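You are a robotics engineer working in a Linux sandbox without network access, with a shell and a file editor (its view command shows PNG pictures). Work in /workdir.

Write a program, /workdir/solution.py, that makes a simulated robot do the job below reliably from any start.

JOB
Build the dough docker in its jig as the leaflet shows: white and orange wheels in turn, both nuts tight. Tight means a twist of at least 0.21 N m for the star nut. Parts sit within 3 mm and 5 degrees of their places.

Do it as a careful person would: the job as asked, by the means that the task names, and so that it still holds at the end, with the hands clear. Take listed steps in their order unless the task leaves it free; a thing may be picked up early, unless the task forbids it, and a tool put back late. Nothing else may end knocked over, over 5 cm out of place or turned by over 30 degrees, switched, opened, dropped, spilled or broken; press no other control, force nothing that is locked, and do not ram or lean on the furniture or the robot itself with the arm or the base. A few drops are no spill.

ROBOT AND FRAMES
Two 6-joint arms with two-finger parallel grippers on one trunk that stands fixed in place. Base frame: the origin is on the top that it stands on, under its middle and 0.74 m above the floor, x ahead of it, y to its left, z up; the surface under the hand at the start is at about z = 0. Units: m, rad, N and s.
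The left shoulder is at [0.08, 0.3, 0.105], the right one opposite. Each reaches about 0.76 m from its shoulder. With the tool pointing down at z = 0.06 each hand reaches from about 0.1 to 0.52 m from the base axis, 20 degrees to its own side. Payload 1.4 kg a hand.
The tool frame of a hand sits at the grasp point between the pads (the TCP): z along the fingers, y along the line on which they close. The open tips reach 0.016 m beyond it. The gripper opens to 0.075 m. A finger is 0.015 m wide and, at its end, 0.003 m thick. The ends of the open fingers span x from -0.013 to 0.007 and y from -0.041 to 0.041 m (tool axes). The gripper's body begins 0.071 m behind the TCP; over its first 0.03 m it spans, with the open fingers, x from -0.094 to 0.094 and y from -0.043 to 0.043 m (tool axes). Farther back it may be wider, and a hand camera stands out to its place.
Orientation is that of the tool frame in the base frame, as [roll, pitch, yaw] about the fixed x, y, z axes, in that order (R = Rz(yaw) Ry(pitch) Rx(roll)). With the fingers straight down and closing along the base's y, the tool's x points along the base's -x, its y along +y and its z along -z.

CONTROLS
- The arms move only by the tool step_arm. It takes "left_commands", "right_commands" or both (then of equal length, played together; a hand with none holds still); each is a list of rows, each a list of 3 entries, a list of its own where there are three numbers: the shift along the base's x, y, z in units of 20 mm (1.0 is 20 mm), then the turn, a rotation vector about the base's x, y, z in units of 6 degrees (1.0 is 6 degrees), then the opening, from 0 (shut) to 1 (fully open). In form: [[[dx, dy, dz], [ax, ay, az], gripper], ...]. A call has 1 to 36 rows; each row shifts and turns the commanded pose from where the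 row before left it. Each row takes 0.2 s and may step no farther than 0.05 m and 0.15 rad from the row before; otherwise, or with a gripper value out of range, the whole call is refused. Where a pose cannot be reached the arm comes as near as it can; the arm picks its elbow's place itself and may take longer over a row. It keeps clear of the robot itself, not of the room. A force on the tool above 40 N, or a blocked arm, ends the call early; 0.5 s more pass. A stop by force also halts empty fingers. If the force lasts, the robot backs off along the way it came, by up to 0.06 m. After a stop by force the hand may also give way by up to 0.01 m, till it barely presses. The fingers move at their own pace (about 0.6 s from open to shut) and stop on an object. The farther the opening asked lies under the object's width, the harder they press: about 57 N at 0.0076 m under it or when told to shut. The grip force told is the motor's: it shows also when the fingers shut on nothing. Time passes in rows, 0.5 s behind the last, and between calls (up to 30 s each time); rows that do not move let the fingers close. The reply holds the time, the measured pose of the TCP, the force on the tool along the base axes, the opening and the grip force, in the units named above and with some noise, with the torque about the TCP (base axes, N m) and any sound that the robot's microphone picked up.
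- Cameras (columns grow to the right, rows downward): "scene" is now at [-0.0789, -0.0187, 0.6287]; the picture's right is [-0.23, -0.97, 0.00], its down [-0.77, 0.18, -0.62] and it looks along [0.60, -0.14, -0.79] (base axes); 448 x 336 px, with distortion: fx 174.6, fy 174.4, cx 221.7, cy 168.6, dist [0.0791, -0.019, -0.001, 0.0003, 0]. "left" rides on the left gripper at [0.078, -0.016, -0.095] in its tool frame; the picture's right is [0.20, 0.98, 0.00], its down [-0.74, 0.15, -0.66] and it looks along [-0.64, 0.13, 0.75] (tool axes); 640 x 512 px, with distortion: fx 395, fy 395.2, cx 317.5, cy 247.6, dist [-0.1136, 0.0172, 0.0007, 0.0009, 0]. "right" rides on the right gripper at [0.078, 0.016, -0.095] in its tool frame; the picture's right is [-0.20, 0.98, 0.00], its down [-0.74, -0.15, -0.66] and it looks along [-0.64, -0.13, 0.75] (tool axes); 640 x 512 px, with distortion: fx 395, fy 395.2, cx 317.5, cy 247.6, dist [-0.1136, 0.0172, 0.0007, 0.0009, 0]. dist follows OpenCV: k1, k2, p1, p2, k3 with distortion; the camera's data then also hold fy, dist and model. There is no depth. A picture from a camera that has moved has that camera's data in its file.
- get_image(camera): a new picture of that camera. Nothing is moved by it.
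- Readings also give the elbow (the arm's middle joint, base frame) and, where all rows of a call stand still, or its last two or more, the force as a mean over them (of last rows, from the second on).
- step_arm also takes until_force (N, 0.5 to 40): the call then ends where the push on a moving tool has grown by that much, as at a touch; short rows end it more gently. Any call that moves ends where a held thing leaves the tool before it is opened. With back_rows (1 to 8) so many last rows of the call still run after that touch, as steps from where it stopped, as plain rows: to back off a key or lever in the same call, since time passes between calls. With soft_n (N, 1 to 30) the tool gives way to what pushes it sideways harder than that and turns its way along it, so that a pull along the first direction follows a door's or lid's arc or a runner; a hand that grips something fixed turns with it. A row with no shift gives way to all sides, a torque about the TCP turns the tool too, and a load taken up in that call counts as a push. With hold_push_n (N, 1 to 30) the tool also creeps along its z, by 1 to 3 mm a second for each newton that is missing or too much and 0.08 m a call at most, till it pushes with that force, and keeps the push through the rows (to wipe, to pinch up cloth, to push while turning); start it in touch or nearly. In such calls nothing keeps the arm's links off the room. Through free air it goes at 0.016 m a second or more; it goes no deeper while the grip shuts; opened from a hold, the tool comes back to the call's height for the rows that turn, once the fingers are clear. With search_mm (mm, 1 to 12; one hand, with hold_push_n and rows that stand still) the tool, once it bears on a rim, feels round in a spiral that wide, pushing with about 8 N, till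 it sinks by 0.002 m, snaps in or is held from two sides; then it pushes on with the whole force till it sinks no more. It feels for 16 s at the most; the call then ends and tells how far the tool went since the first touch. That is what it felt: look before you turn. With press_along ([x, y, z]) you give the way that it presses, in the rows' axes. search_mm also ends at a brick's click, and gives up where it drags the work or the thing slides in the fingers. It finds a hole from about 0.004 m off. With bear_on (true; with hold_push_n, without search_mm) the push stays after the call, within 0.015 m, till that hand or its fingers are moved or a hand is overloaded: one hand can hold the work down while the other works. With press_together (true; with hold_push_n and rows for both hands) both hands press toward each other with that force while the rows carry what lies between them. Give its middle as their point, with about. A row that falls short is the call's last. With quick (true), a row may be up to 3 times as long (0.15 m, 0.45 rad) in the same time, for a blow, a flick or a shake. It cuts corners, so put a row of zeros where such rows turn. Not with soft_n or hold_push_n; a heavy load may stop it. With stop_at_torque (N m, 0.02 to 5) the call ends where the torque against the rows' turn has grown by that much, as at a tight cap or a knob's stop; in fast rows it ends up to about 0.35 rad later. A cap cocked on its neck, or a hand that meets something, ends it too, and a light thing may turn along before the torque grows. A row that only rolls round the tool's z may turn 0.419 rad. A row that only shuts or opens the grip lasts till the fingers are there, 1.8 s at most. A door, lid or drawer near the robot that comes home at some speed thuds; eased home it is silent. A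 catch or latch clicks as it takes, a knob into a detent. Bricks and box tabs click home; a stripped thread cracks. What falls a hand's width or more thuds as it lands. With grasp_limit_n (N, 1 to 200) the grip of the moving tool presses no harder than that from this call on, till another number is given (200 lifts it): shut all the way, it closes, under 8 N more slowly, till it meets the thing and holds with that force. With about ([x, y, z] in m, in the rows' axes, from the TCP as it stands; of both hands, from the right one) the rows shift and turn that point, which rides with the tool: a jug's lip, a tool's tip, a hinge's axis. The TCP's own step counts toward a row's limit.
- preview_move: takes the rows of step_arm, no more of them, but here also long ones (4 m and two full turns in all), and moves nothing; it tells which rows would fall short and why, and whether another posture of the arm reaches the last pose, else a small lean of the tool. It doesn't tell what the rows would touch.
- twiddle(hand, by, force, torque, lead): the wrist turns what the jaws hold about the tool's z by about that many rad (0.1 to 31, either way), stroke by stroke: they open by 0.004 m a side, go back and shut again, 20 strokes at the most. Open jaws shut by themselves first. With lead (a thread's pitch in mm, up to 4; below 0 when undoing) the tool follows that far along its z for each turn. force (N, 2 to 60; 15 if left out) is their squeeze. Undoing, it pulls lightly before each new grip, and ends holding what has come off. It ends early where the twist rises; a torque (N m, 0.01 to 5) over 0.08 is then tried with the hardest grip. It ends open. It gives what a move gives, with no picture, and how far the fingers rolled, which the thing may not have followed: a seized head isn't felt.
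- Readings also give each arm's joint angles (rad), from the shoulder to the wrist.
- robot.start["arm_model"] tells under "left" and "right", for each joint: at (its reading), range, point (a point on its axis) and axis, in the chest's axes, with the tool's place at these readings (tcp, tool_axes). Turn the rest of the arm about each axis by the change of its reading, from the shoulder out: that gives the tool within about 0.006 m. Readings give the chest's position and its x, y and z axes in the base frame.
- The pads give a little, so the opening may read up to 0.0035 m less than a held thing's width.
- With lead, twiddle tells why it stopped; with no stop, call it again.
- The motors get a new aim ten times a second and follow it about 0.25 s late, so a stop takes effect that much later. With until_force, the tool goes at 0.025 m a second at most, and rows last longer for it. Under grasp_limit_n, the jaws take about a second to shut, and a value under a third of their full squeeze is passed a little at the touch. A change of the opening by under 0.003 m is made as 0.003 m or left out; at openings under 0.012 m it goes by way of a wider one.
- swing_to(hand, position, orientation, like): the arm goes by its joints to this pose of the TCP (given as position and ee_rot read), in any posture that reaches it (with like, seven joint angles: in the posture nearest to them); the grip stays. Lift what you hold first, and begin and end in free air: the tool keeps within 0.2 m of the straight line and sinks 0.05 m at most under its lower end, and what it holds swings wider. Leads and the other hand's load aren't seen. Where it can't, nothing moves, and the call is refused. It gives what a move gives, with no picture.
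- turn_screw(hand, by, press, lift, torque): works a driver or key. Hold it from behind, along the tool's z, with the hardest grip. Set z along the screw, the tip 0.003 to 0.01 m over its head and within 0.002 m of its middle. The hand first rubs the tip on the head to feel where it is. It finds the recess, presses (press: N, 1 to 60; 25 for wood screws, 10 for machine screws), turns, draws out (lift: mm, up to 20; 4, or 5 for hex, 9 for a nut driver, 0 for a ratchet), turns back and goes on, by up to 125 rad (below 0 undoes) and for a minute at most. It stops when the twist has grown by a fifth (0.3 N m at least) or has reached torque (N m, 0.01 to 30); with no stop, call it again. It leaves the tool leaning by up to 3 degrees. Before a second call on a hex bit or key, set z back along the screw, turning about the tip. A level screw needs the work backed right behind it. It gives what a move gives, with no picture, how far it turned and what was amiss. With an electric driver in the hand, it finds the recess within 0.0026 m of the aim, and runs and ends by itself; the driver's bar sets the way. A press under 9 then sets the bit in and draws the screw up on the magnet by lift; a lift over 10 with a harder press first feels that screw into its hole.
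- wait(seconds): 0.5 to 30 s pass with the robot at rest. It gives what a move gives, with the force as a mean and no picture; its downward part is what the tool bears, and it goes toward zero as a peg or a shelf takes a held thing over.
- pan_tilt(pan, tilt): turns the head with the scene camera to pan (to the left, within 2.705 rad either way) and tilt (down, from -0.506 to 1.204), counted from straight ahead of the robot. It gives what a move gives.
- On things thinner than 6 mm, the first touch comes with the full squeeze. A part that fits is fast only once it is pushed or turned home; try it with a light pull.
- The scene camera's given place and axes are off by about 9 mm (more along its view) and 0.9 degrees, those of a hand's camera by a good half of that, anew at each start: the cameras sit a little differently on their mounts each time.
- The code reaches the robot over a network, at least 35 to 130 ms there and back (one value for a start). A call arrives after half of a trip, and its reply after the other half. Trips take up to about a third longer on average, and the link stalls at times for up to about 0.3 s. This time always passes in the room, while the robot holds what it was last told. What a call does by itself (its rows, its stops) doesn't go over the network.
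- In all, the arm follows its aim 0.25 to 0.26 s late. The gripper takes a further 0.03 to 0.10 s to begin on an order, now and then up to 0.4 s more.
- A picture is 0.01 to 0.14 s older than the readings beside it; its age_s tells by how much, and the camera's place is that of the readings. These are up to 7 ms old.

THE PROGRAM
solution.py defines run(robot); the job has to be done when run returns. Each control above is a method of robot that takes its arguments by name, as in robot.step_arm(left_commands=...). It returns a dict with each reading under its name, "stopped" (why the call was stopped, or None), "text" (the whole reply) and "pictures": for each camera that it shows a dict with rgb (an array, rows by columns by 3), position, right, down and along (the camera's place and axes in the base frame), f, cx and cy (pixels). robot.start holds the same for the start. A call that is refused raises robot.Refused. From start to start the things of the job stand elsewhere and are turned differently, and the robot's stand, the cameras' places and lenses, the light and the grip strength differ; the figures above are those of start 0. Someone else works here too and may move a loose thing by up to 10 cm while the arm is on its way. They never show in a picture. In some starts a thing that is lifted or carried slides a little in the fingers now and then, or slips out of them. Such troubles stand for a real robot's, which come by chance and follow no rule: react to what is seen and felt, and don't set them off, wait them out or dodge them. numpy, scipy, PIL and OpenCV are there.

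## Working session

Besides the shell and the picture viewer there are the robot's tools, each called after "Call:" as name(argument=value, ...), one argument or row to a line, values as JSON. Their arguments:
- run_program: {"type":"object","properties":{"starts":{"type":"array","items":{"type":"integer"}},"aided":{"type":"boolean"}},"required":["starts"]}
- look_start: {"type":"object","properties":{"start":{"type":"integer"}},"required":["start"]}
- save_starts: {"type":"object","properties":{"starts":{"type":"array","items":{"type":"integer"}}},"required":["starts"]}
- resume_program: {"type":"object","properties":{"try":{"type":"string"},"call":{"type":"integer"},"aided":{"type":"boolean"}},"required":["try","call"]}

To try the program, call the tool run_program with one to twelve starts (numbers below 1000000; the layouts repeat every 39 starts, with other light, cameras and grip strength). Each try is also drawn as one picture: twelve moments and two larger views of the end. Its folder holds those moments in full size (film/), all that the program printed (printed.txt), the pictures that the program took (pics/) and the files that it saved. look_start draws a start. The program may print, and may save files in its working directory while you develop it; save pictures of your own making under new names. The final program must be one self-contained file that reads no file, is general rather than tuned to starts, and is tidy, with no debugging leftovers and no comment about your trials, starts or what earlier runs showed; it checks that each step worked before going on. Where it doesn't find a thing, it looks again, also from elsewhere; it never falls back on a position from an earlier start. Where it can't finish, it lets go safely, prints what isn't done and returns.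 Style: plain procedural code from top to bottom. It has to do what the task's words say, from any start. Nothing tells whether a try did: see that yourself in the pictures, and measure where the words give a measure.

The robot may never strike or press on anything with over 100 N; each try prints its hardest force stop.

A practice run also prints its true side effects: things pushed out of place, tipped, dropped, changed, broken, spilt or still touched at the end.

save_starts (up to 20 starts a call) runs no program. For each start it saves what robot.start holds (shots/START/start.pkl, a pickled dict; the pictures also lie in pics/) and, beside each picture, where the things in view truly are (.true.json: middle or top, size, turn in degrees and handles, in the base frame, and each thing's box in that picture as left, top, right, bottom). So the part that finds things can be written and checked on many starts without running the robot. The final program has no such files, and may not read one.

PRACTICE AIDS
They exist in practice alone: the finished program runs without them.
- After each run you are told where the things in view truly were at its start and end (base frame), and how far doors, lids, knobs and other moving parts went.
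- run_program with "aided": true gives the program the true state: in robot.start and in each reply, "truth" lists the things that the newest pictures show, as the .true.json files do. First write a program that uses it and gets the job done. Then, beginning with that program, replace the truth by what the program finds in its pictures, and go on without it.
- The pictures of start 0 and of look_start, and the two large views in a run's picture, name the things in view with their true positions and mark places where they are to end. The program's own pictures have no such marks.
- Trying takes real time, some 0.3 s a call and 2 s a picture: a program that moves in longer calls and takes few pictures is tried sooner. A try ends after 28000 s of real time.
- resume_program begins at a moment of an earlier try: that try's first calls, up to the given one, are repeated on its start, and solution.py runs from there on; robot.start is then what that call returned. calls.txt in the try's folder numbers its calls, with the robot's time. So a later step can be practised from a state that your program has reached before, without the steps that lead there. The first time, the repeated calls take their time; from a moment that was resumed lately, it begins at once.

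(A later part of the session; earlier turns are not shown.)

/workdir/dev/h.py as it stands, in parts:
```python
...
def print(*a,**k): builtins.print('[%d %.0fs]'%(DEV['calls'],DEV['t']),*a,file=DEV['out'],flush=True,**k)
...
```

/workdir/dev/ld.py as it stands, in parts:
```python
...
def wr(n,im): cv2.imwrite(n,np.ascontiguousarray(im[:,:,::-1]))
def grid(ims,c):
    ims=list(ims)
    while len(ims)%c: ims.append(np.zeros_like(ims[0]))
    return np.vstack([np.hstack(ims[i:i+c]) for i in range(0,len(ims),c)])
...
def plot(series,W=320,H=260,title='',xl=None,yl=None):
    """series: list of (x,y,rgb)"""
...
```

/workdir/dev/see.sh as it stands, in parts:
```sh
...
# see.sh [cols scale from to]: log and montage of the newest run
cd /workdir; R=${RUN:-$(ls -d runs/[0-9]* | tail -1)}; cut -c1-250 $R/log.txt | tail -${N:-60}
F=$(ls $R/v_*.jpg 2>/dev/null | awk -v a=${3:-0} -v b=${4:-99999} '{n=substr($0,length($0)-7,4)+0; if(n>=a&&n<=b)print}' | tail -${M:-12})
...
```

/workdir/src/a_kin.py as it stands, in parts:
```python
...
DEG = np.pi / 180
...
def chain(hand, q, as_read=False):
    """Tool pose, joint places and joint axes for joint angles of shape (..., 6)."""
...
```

View /workdir/dev/m.png

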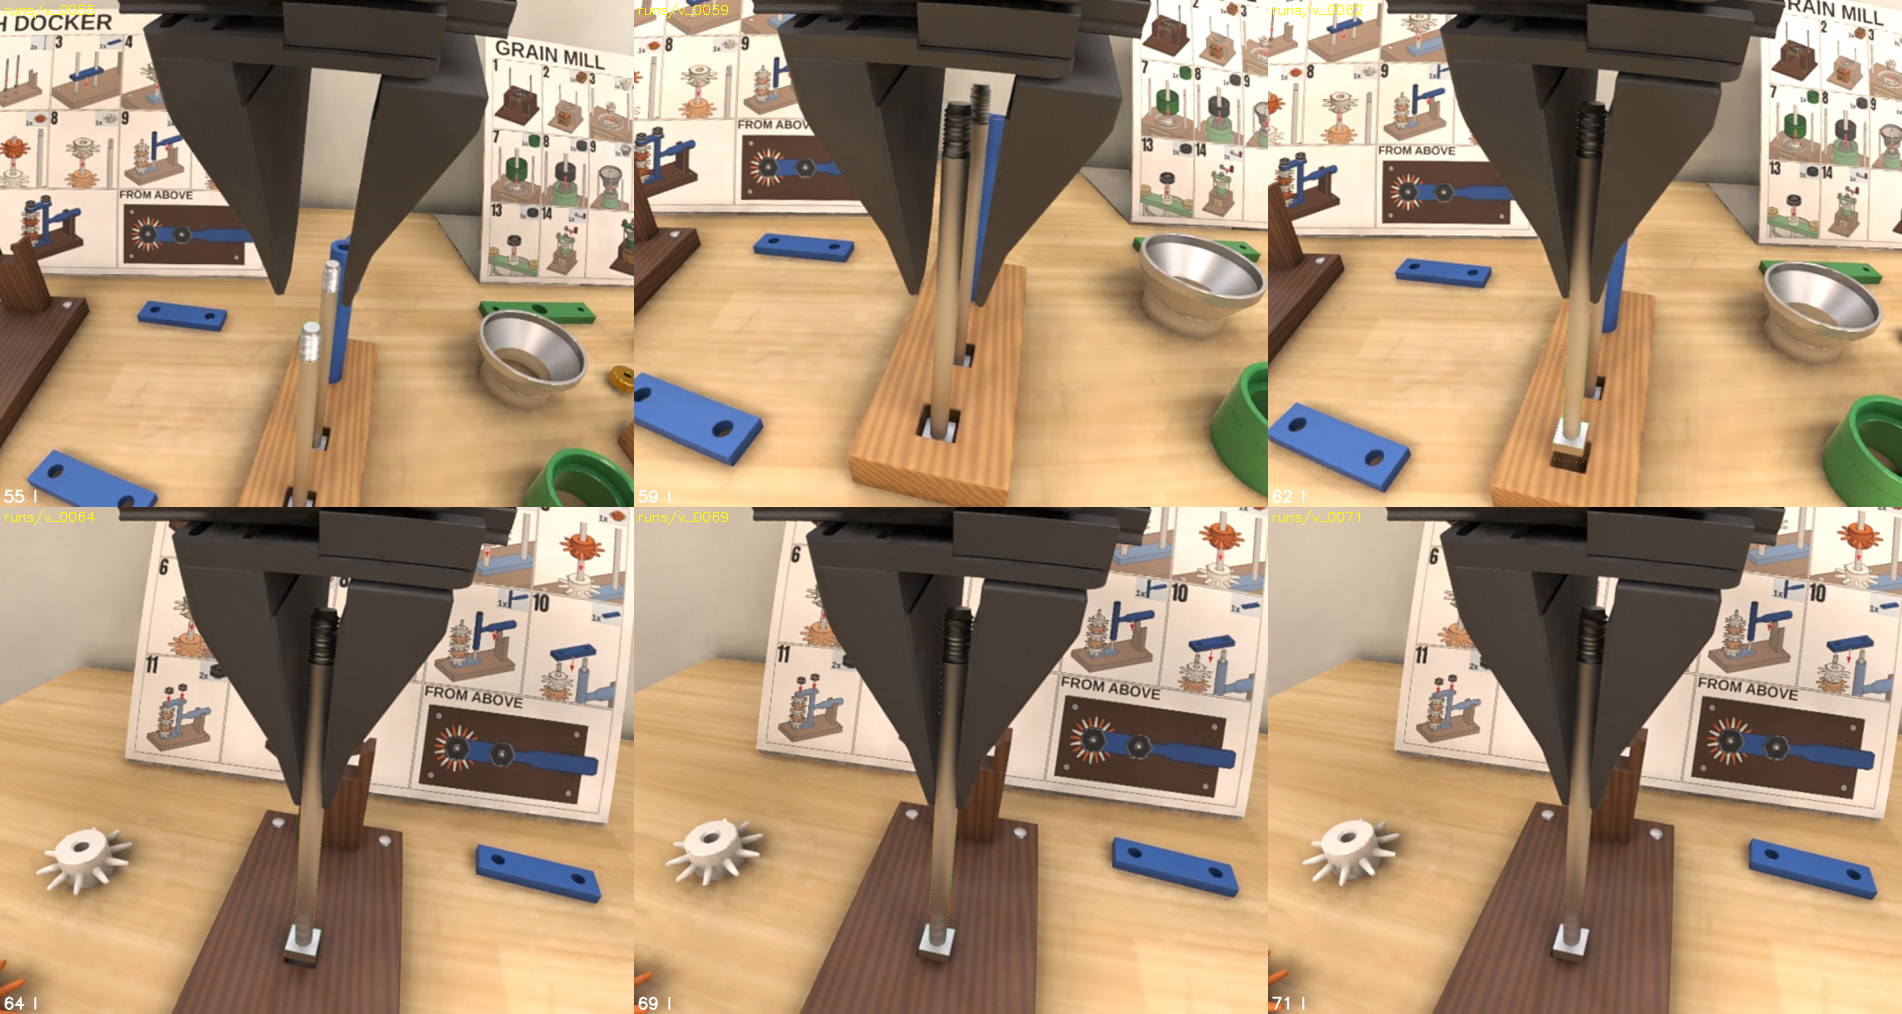

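```bash
cd /workdir && cat > dev/zoom.py <<'E'
import sys,cv2,numpy as np,glob
# zoom.py cols x y w h scale calls... (coordinates in the 960x768 overlays of the newest run or $RUN)
import os
R=os.environ.get('RUN') or sorted(glob.glob('runs/[0-9]*'))[-1]; c,x,y,w,h=map(int,sys.argv[1:6]); s=float(sys.argv[6]); ims=[]
for n in sys.argv[7:]:
    im=cv2.resize(cv2.imread('%s/v_%04d.jpg'%(R,int(n)))[y:y+h,x:x+w],None,fx=s,fy=s,interpolation=cv2.INTER_CUBIC); cv2.putText(im,n,(3,16),0,.6,(0,255,255),2); ims.append(im)
while len(ims)%c: ims.append(0*ims[0])
cv2.imwrite('dev/m.png',np.vstack([np.hstack(ims[i:i+c]) for i in range(0,len(ims),c)]))
E
python3 dev/zoom.py 4 400 580 120 140 3.5 62 64 69 71; cp dev/m.png /tmp/a.png;  python3 dev/zoom.py 4 430 130 120 140 3.5 59 62 64 69; python3 -c "
import cv2,numpy as np
cv2.imwrite('dev/m.png',np.vstack([cv2.imread('/tmp/a.png'),cv2.imread('dev/m.png')]))"
```

```text
(no output)
```

View /workdir/dev/m.png

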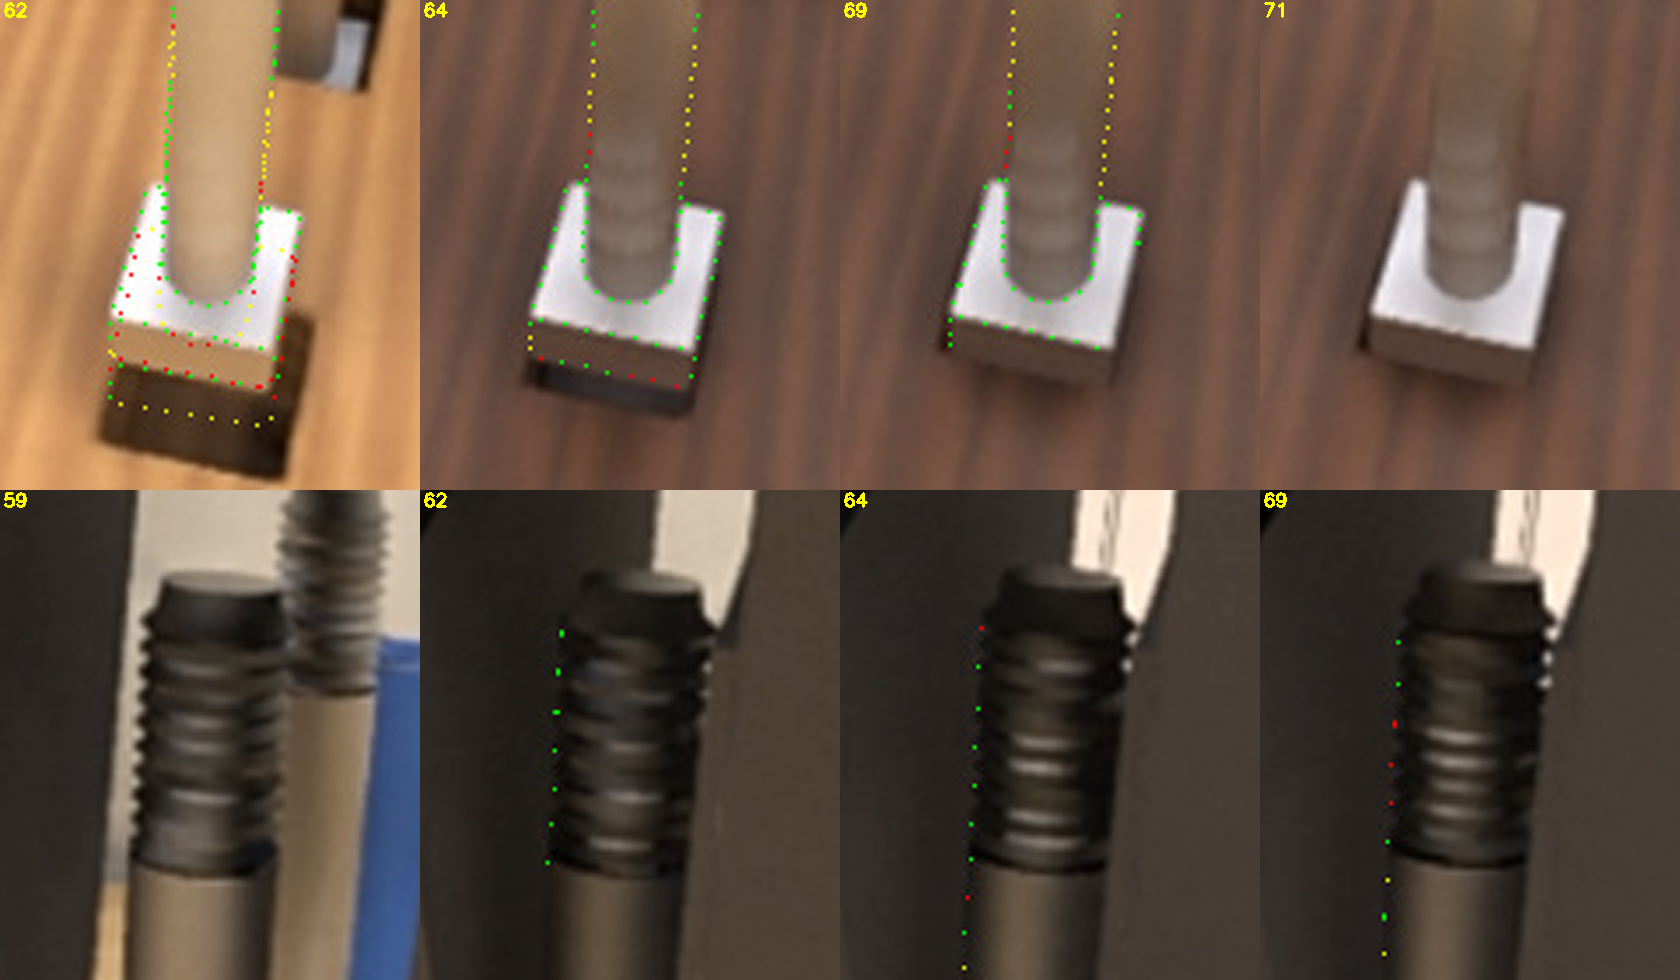

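```bash
cd /workdir && cat > dev/t30.py <<'E'
exec(open('dev/ld.py').read())
L=sum([pickle.load(open(f,'rb')) for f in sys.argv[1:]],[]); E=[];T=[]
for c,h,m0,cmd,m,F in L:
    tool,places,axes=chain(h,m,True); J=np.c_[np.cross(axes,tool[:3,3]-places),axes]; E.append((m-cmd[-1])/DEG); T.append(J@F)
    if len(L)<30: print(c,E[-1],T[-1],F)
E=np.array(E);T=np.array(T)
for j in range(6): p=np.polyfit(E[:,j],T[:,j],1); print(j,'kp %.1f off %.2f res %.2f'%(p[0]/DEG,p[1],np.std(T[:,j]-np.polyval(p,E[:,j]))))
wr('dev/m.png',grid([plot([(E[:,j],T[:,j],(0,0,255))],500,400,'j%d'%(j+1)) for j in range(6)],3))
E
python3 dev/t30.py runs/014_start33/lags.pkl
```

```text
54 [ 0.62 -0.57 -0.75  1.06 -0.93  0.72] [ 0.13 -0.17 -0.18  0.05  0.08  0.05] [ 0.2   0.6   0.9   0.01  0.05 -0.03]
56 [ 0.45  1.25 -0.96  1.33 -0.05 -0.54] [ 0.11 -0.39 -1.   -0.47  0.03 -0.05] [ 1.8  -0.7   2.6   0.01  0.07  0.04]
57 [ 0.37  0.89 -0.72  1.32  0.04  0.5 ] [ 0.03 -0.22 -1.13 -0.82  0.04  0.02] [ 3.   -1.4   1.1   0.01  0.01 -0.04]
58 [ 0.07 -0.67  0.11  1.22 -0.86 -0.45] [-0.19 -0.08  0.23  0.39 -0.16 -0.03] [-1.5   0.    0.7   0.01  0.1   0.  ]
61 [-0.54  1.2   1.38 -1.23  0.86  0.7 ] [-0.23  0.67  0.71 -0.02 -0.1  -0.01] [-0.1  -0.9  -2.9   0.03 -0.04 -0.02]
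63 [-0.55 -0.81  1.25  1.13  0.94 -0.45] [-0.34  0.65  1.59  1.04 -0.1  -0.12] [-3.2  -2.5  -2.2   0.04  0.05  0.02]
65 [-0.09 -0.94  0.11  1.36  0.12 -0.77] [-0.03 -0.2   0.28  0.45 -0.01 -0.09] [-1.5  -0.9   0.7   0.    0.05  0.05]
66 [-0.03  0.16  0.12  1.32 -0.14  0.69] [-0.25 -0.01  0.13  0.15 -0.12 -0.01] [-0.2  -0.8   0.1  -0.01  0.03 -0.03]
67 [-0.17  0.25  0.09  0.08  0.14 -0.85] [ 0.19  0.4   0.55  0.25  0.07 -0.04] [-0.9   0.1  -1.2  -0.03  0.02  0.04]
68 [ 0.05 -1.13  0.28 -0.13 -0.06  0.87] [ 0.04  0.07  0.52  0.46  0.04 -0.01] [-1.7  -0.5  -0.2   0.    0.03 -0.02]
70 [ 0.31 -0.09 -2.3   2.66 -0.73  0.53] [ 0.02 -2.24 -2.32 -0.37  0.05  0.04] [ 1.4   0.7   7.7  -0.01  0.2  -0.02]
0 kp 17.9 off -0.06 res 0.12
1 kp 0.7 off -0.14 res 0.75
2 kp 55.6 off 0.07 res 0.34
3 kp -6.7 off 0.21 res 0.48
4 kp -2.1 off -0.02 res 0.08
5 kp 3.4 off -0.03 res 0.03
```

```bash
cd /workdir && ls && wc -l src/*.py dev/h.py
```

```text
__pycache__
dev
pics
runs
shots
solution.py
src
start0
  120 src/a_kin.py
  120 src/b_shapes.py
  165 src/c_motion.py
  238 src/d_vision.py
   86 src/e_calib.py
  117 src/f_plan.py
  179 src/g_survey.py
  148 src/h_grip.py
   74 src/i_take.py
   83 dev/h.py
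 1330 total
```

```bash
cd /workdir && cat src/a_kin.py src/b_shapes.py
```

```text
import numpy as np
import cv2
from scipy.spatial import ConvexHull
from scipy.spatial.transform import Rotation

DEG = np.pi / 180
X, Y, Z = np.eye(3)
HANDS = ("left", "right")

# ---------------------------------------------------------------- kinematics
# Joint angles are counted about +z, +y, +y, +y, +z, +x from the pose in which the upper arm
# stands upright and the tool points ahead. A pose is a 4 x 4 matrix, lengths are in metres.

BASE = {"left": np.array([0.06, 0.3, 0.0]), "right": np.array([0.06, -0.3, 0.0])}
SIGNS = {"left": np.array([-1, 1, 1, 1, 1, -1]), "right": np.array([1, 1, 1, 1, -1, 1])}
AXES = np.array([Z, Y, Y, Y, Z, X])
LINKS = np.array([[0, 0, 0], [0.02, 0, 0.105], [0, 0, 0.264], [0.245, 0, 0.06], [0.074, 0, 0], [0, 0, 0]])
WRIST = np.array([-0.044, 0, -0.1663])
TOOL_AT_ZERO = np.array([-Z, Y, X]).T
LOW = np.array([-2.58, -1.536, -1.535, -1.536, -1.535, -2.059])
HIGH = np.array([2.58, 2.059, 1.483, 1.536, 1.535, 2.059])
# Found by calibration. Rows: joint offsets, flex, backlash, shift and turn of the camera, the same of the foot.
ERRORS = {hand: np.zeros((5, 6)) for hand in HANDS}


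def turn(axis, angle):
    """Rotation matrices about a unit axis, for one angle or an array of them."""
    k = np.cross(np.eye(3), axis)
    angle = np.asarray(angle, float)[..., None, None]
    return np.eye(3) + np.sin(angle) * k + (1 - np.cos(angle)) * (k @ k)


def pose(position=(0, 0, 0), rotation=np.eye(3)):
    position, rotation = np.asarray(position, float), np.asarray(rotation, float)
    out = np.zeros(np.broadcast_shapes(position.shape[:-1], rotation.shape[:-2]) + (4, 4))
    out[..., :3, :3], out[..., :3, 3], out[..., 3, 3] = rotation, position, 1
    return out


def inverse(t):
    back = np.swapaxes(t[..., :3, :3], -1, -2)
    return pose(-(back @ t[..., :3, 3:])[..., 0], back)


def apply(t, points):
    return np.asarray(points, float) @ np.swapaxes(t[..., :3, :3], -1, -2) + t[..., None, :3, 3].reshape(
        t.shape[:-2] + (1,) * (np.ndim(points) > 1) + (3,))


def rotvec(rotation):
    return Rotation.from_matrix(rotation).as_rotvec()


def rotmat(vector):
    return Rotation.from_rotvec(vector).as_matrix()


def nudged(t, step):
    """A pose shifted and turned in its own axes by the six numbers of `step`."""
    return t @ pose(step[:3], rotmat(step[3:]))


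def difference(t, other):
    between = inverse(t) @ other
    return np.concatenate([between[..., :3, 3], rotvec(between[..., :3, :3])], -1)


def foot(hand, as_read):
    """Where an arm stands: truly, or as the robot's readings take it."""
    return pose(BASE[hand]) if as_read else nudged(pose(BASE[hand]), ERRORS[hand][4])


def chain(hand, q, as_read=False):
    """Tool pose, joint places and joint axes for joint angles of shape (..., 6)."""
    q, base = np.asarray(q, float), foot(hand, as_read)
    rotation, place, places, axes = base[:3, :3], base[:3, 3] + np.zeros(q.shape[:-1] + (3,)), [], []
    for i in range(6):
        place = place + rotation @ LINKS[i]
        rotation = rotation @ turn(AXES[i], q[..., i])
        places.append(place)
        axes.append(rotation @ AXES[i])
    rotation = rotation @ TOOL_AT_ZERO
    return pose(place - rotation @ WRIST, rotation), np.stack(places, -2), np.stack(axes, -2)


def forward(hand, q, as_read=False):
    return chain(hand, q, as_read)[0]


def backward(hand, tool, as_read=False):
    """Joint angles (elbow up) for tool poses; NaN where the arm is too short."""
    tool = inverse(foot(hand, as_read)) @ tool
    wrist = tool[..., :3, 3] + tool[..., :3, :3] @ WRIST
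    q1 = np.arctan2(wrist[..., 1], wrist[..., 0])
    m = turn(Z, -q1) @ tool[..., :3, :3] @ TOOL_AT_ZERO.T
    pitch = np.arctan2(-m[..., 2, 0], m[..., 0, 0])
    q5 = np.arcsin(np.clip(m[..., 1, 0], -1, 1))
    q6 = np.arctan2(-m[..., 1, 2], m[..., 1, 1])
    ahead = np.hypot(wrist[..., 0], wrist[..., 1]) - LINKS[1, 0] - LINKS[4, 0] * np.cos(pitch)
    up = wrist[..., 2] - LINKS[1, 2] + LINKS[4, 0] * np.sin(pitch)
    upper, fore = LINKS[2, 2], np.linalg.norm(LINKS[3])
    cosine = (ahead ** 2 + up ** 2 - upper ** 2 - fore ** 2) / (2 * upper * fore)
    bend = np.arccos(np.where(np.abs(cosine) < 1, cosine, np.nan))
    q2 = np.arctan2(ahead, up) - np.arctan2(fore * np.sin(bend), upper + fore * np.cos(bend))
    q3 = bend - np.arctan2(LINKS[3, 0], LINKS[3, 2])
    return np.stack([q1, q2, q3, pitch - q2 - q3, q5, q6], -1)


def joint_margin(hand, q):
    """How far the joints are from their stops and from a straight elbow."""
    motors = q - ERRORS[hand][0]
    return np.nan_to_num(np.minimum(np.minimum(motors - LOW, HIGH - motors).min(-1), (q[..., 2] + 1.2) / 2), nan=-9)


def read_pose(reply, hand):
    return pose(reply[hand + "_position"], Rotation.from_euler("xyz", reply[hand + "_ee_rot"]).as_matrix())


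def read_joints(reply, hand):
    return SIGNS[hand] * (np.delete(reply[hand + "_joint angles"], 2) - [0, 0, np.pi / 2, 0, np.pi / 2, 0])


# ---------------------------------------------------------------- shapes of the things
# A shape is a union of convex solids, each given by its corners in millimetres. It holds their
# planes, points along their edges (for fitting to pictures) and points on their skin.

def box(xs, ys, zs):
    return np.array([(x, y, z) for x in xs for y in ys for z in zs], float)


def lathe(*profile, sides=24):
    """Corners of a round solid about z from (radius, height) pairs."""
    angle = np.arange(sides) * 2 * np.pi / sides
    around = np.c_[np.cos(angle), np.sin(angle), 0 * angle] * (1 + 3.6 / sides ** 2)
    return np.vstack([radius * around + height * Z for radius, height in profile])


def along_x(corners, height):
    return corners[:, [2, 0, 1]] + height * Z


def edge_points(a, b, normal, other_normal, spacing):
    """Rows of point, direction, both face normals and whether the edge is sharp."""
    length = np.linalg.norm(b - a)
    n = max(1, round(length / spacing))
    return [np.r_[a + (b - a) * (i + 0.5) / n, (b - a) / length, normal, other_normal, abs(normal @ other_normal) < 0.5]
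            for i in range(n)]


def shape(*solids, holes=(), spacing=3.0):
    """`holes` are the outlines of openings in faces that look up."""
    planes, edges, skin = [], [], []
    for corners in solids:
        hull = ConvexHull(corners)
        planes.append(np.unique(hull.equations.round(6), axis=0))
        for face, (triangle, neighbours) in enumerate(zip(corners[hull.simplices], hull.neighbors)):
            normal = hull.equations[face, :3]
            for k, other in enumerate(neighbours):
                if other > face and normal @ hull.equations[other, :3] < 0.9999:
                    edges += edge_points(*np.delete(triangle, k, 0), normal, hull.equations[other, :3], spacing)
            n = int(np.ptp(triangle, axis=0).max() / 3) + 1
            i, j = np.tril_indices(n + 1)
            skin.append(np.c_[n - i, i - j, j] @ triangle / n)
    for outline in holes:
        for a, b in zip(outline, np.roll(outline, 1, 0)):
            edges += edge_points(a, b, Z, Z, 3.0)
    edges, corners = np.array(edges), np.vstack(solids) / 1000
    edges[:, 12] += (edges[:, 6:9] == edges[:, 9:12]).all(1)
    edges[:, :3] /= 1000
    return {"planes": np.vstack(planes) * [1, 1, 1, 0.001], "starts": np.cumsum([0] + [len(p) for p in planes[:-1]]),
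            "edges": edges, "skin": thinned(np.vstack([corners, np.vstack(skin) / 1000]), 0.003),
            "solids": [solid / 1000 for solid in solids],
            "middle": (corners.min(0) + corners.max(0)) / 2, "half": np.ptp(corners, axis=0) / 2}


def thinned(points, spacing):
    return points[np.sort(np.unique((points / spacing).round(), axis=0, return_index=True)[1])]


def square(x, z, side):
    return np.array([[-1, -1, 0], [1, -1, 0], [1, 1, 0], [-1, 1, 0]]) * side / 2 + [x, 0, z]


def star(radius, z):
    angle = np.arange(36) * 10 * DEG
    return np.c_[np.cos(angle), np.sin(angle), 0 * angle] * (radius - 0.85 * np.cos(6 * angle))[:, None] + z * Z


def finger_slabs(side, width):
    """One finger in the tool frame, from its tip up."""
    # z, far edge in x, pad and back in y
    levels = [(14.75, -5.2, 0.13, 2.8), (1.1, -17.5, 0.12, 5.3), (-12.4, -29.8, 0.96, 7.6), (-36, -51, 2.36, 17.4),
              (-60, -85, 5, 25)]
    cuts = [(np.array([(5.7, pad, z), (5.7, back, z), (far, pad, z), (far, pad + 2.8, z)]) + width / 2 * Y) * [1, side, 1]
            for z, far, pad, back in levels]
    return [np.vstack(pair) for pair in zip(cuts, cuts[1:])]


POCKETS = (-0.0585, -0.0035)
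SHAPES = {
    "jig": shape(box((-98.5, 98.5), (-48, 48), (0, 17.4)), box((73.2, 88.8), (-19.7, 19.7), (17, 70)),
                 box((73.2, 88.8), (-19.7, -12.5), (69, 89.6)), box((73.2, 88.8), (12.5, 19.7), (69, 89.6)),
                 holes=[square(1000 * x, 17.4, 15.1) for x in POCKETS]
                 + [lathe((3.9, 18.8), sides=10) + [x, y, 0] for x in (-85.7, 85.7) for y in (-36.2, 36.2)], spacing=5),
    "rack": shape(box((-85, 85), (-34, 34), (0, 24)), holes=[square(x, 24, 17.4) for x in (-60, -15)], spacing=5),
    "bolt": shape(box((-7, 7), (-7, 7), (0, 6)), lathe((4, 6), (4, 150), sides=16), spacing=2),
    "thread": shape(lathe((3.9, 135.2), (3.9, 149), (3, 150), sides=16), holes=[lathe((3, 150), sides=16)], spacing=1.5),
    "side arm": shape(box((-40.8, 40.8), (-11.8, 11.8), (0, 8)),
                      holes=[lathe((4.6, 8), sides=12) + [x, 0, 0] for x in (-27.5, 27.5)]),
    "wheel": shape(lathe((15, 0), (15, 22)),
                   *[along_x(lathe((2.75, 14), (1.22, 28.5), sides=8), 11) @ turn(Z, i * 36 * DEG).T for i in range(10)]),
    "handle": shape(lathe((8.8, 0), (8.8, 112)), along_x(lathe((6.4, 8), (6.4, 31), sides=16), 56),
                    along_x(lathe((6.4, 29.5), (10.8, 42), (10.8, 115), (7.3, 120.5), sides=16), 56)),
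    "nut": shape(np.vstack([star(15.07, 6.5), star(15.07, 14.8), star(13.9, 16)]), lathe((8, 0), (8, 7.5), sides=12),
                 holes=[lathe((3.9, 16), sides=10)]),
}
FINGERS = {side: shape(*finger_slabs(side, 0)) for side in (-1, 1)}
OPEN_JAWS = shape(*finger_slabs(-1, 75)[:3], *finger_slabs(1, 75)[:3], spacing=2)
PALM = shape(box((-94, 10), (-50, 50), (-100, -59)), spacing=8)


def gripper(width):
    """The gripper's shapes with their poses in the tool frame."""
    return [(FINGERS[side], pose(side * width / 2 * Y)) for side in (-1, 1)] + [(PALM, np.eye(4))]


def distance_to(model, points):
    """Signed distance (a slight underestimate near corners) of points given in the shape's frame."""
    heights = points @ model["planes"][:, :3].T + model["planes"][:, 3]
    return np.maximum.reduceat(heights, model["starts"], -1).min(-1)


def hidden(model, eye, points, margin):
    """Which points the shape, grown by the margin, hides from the eye."""
    at_eye = model["planes"][:, :3] @ eye + model["planes"][:, 3] - margin
    at_point = points @ model["planes"][:, :3].T + model["planes"][:, 3] - margin
    crossing = at_eye / (at_eye - at_point + 1e-12)
    enter = np.where(at_eye > 0, np.where(at_point > 0, 2, crossing), 0)
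    leave = np.where((at_eye <= 0) & (at_point > 0), crossing, 1)
    return (np.maximum.reduceat(enter, model["starts"], 1) < np.minimum.reduceat(leave, model["starts"], 1)).any(1)
```

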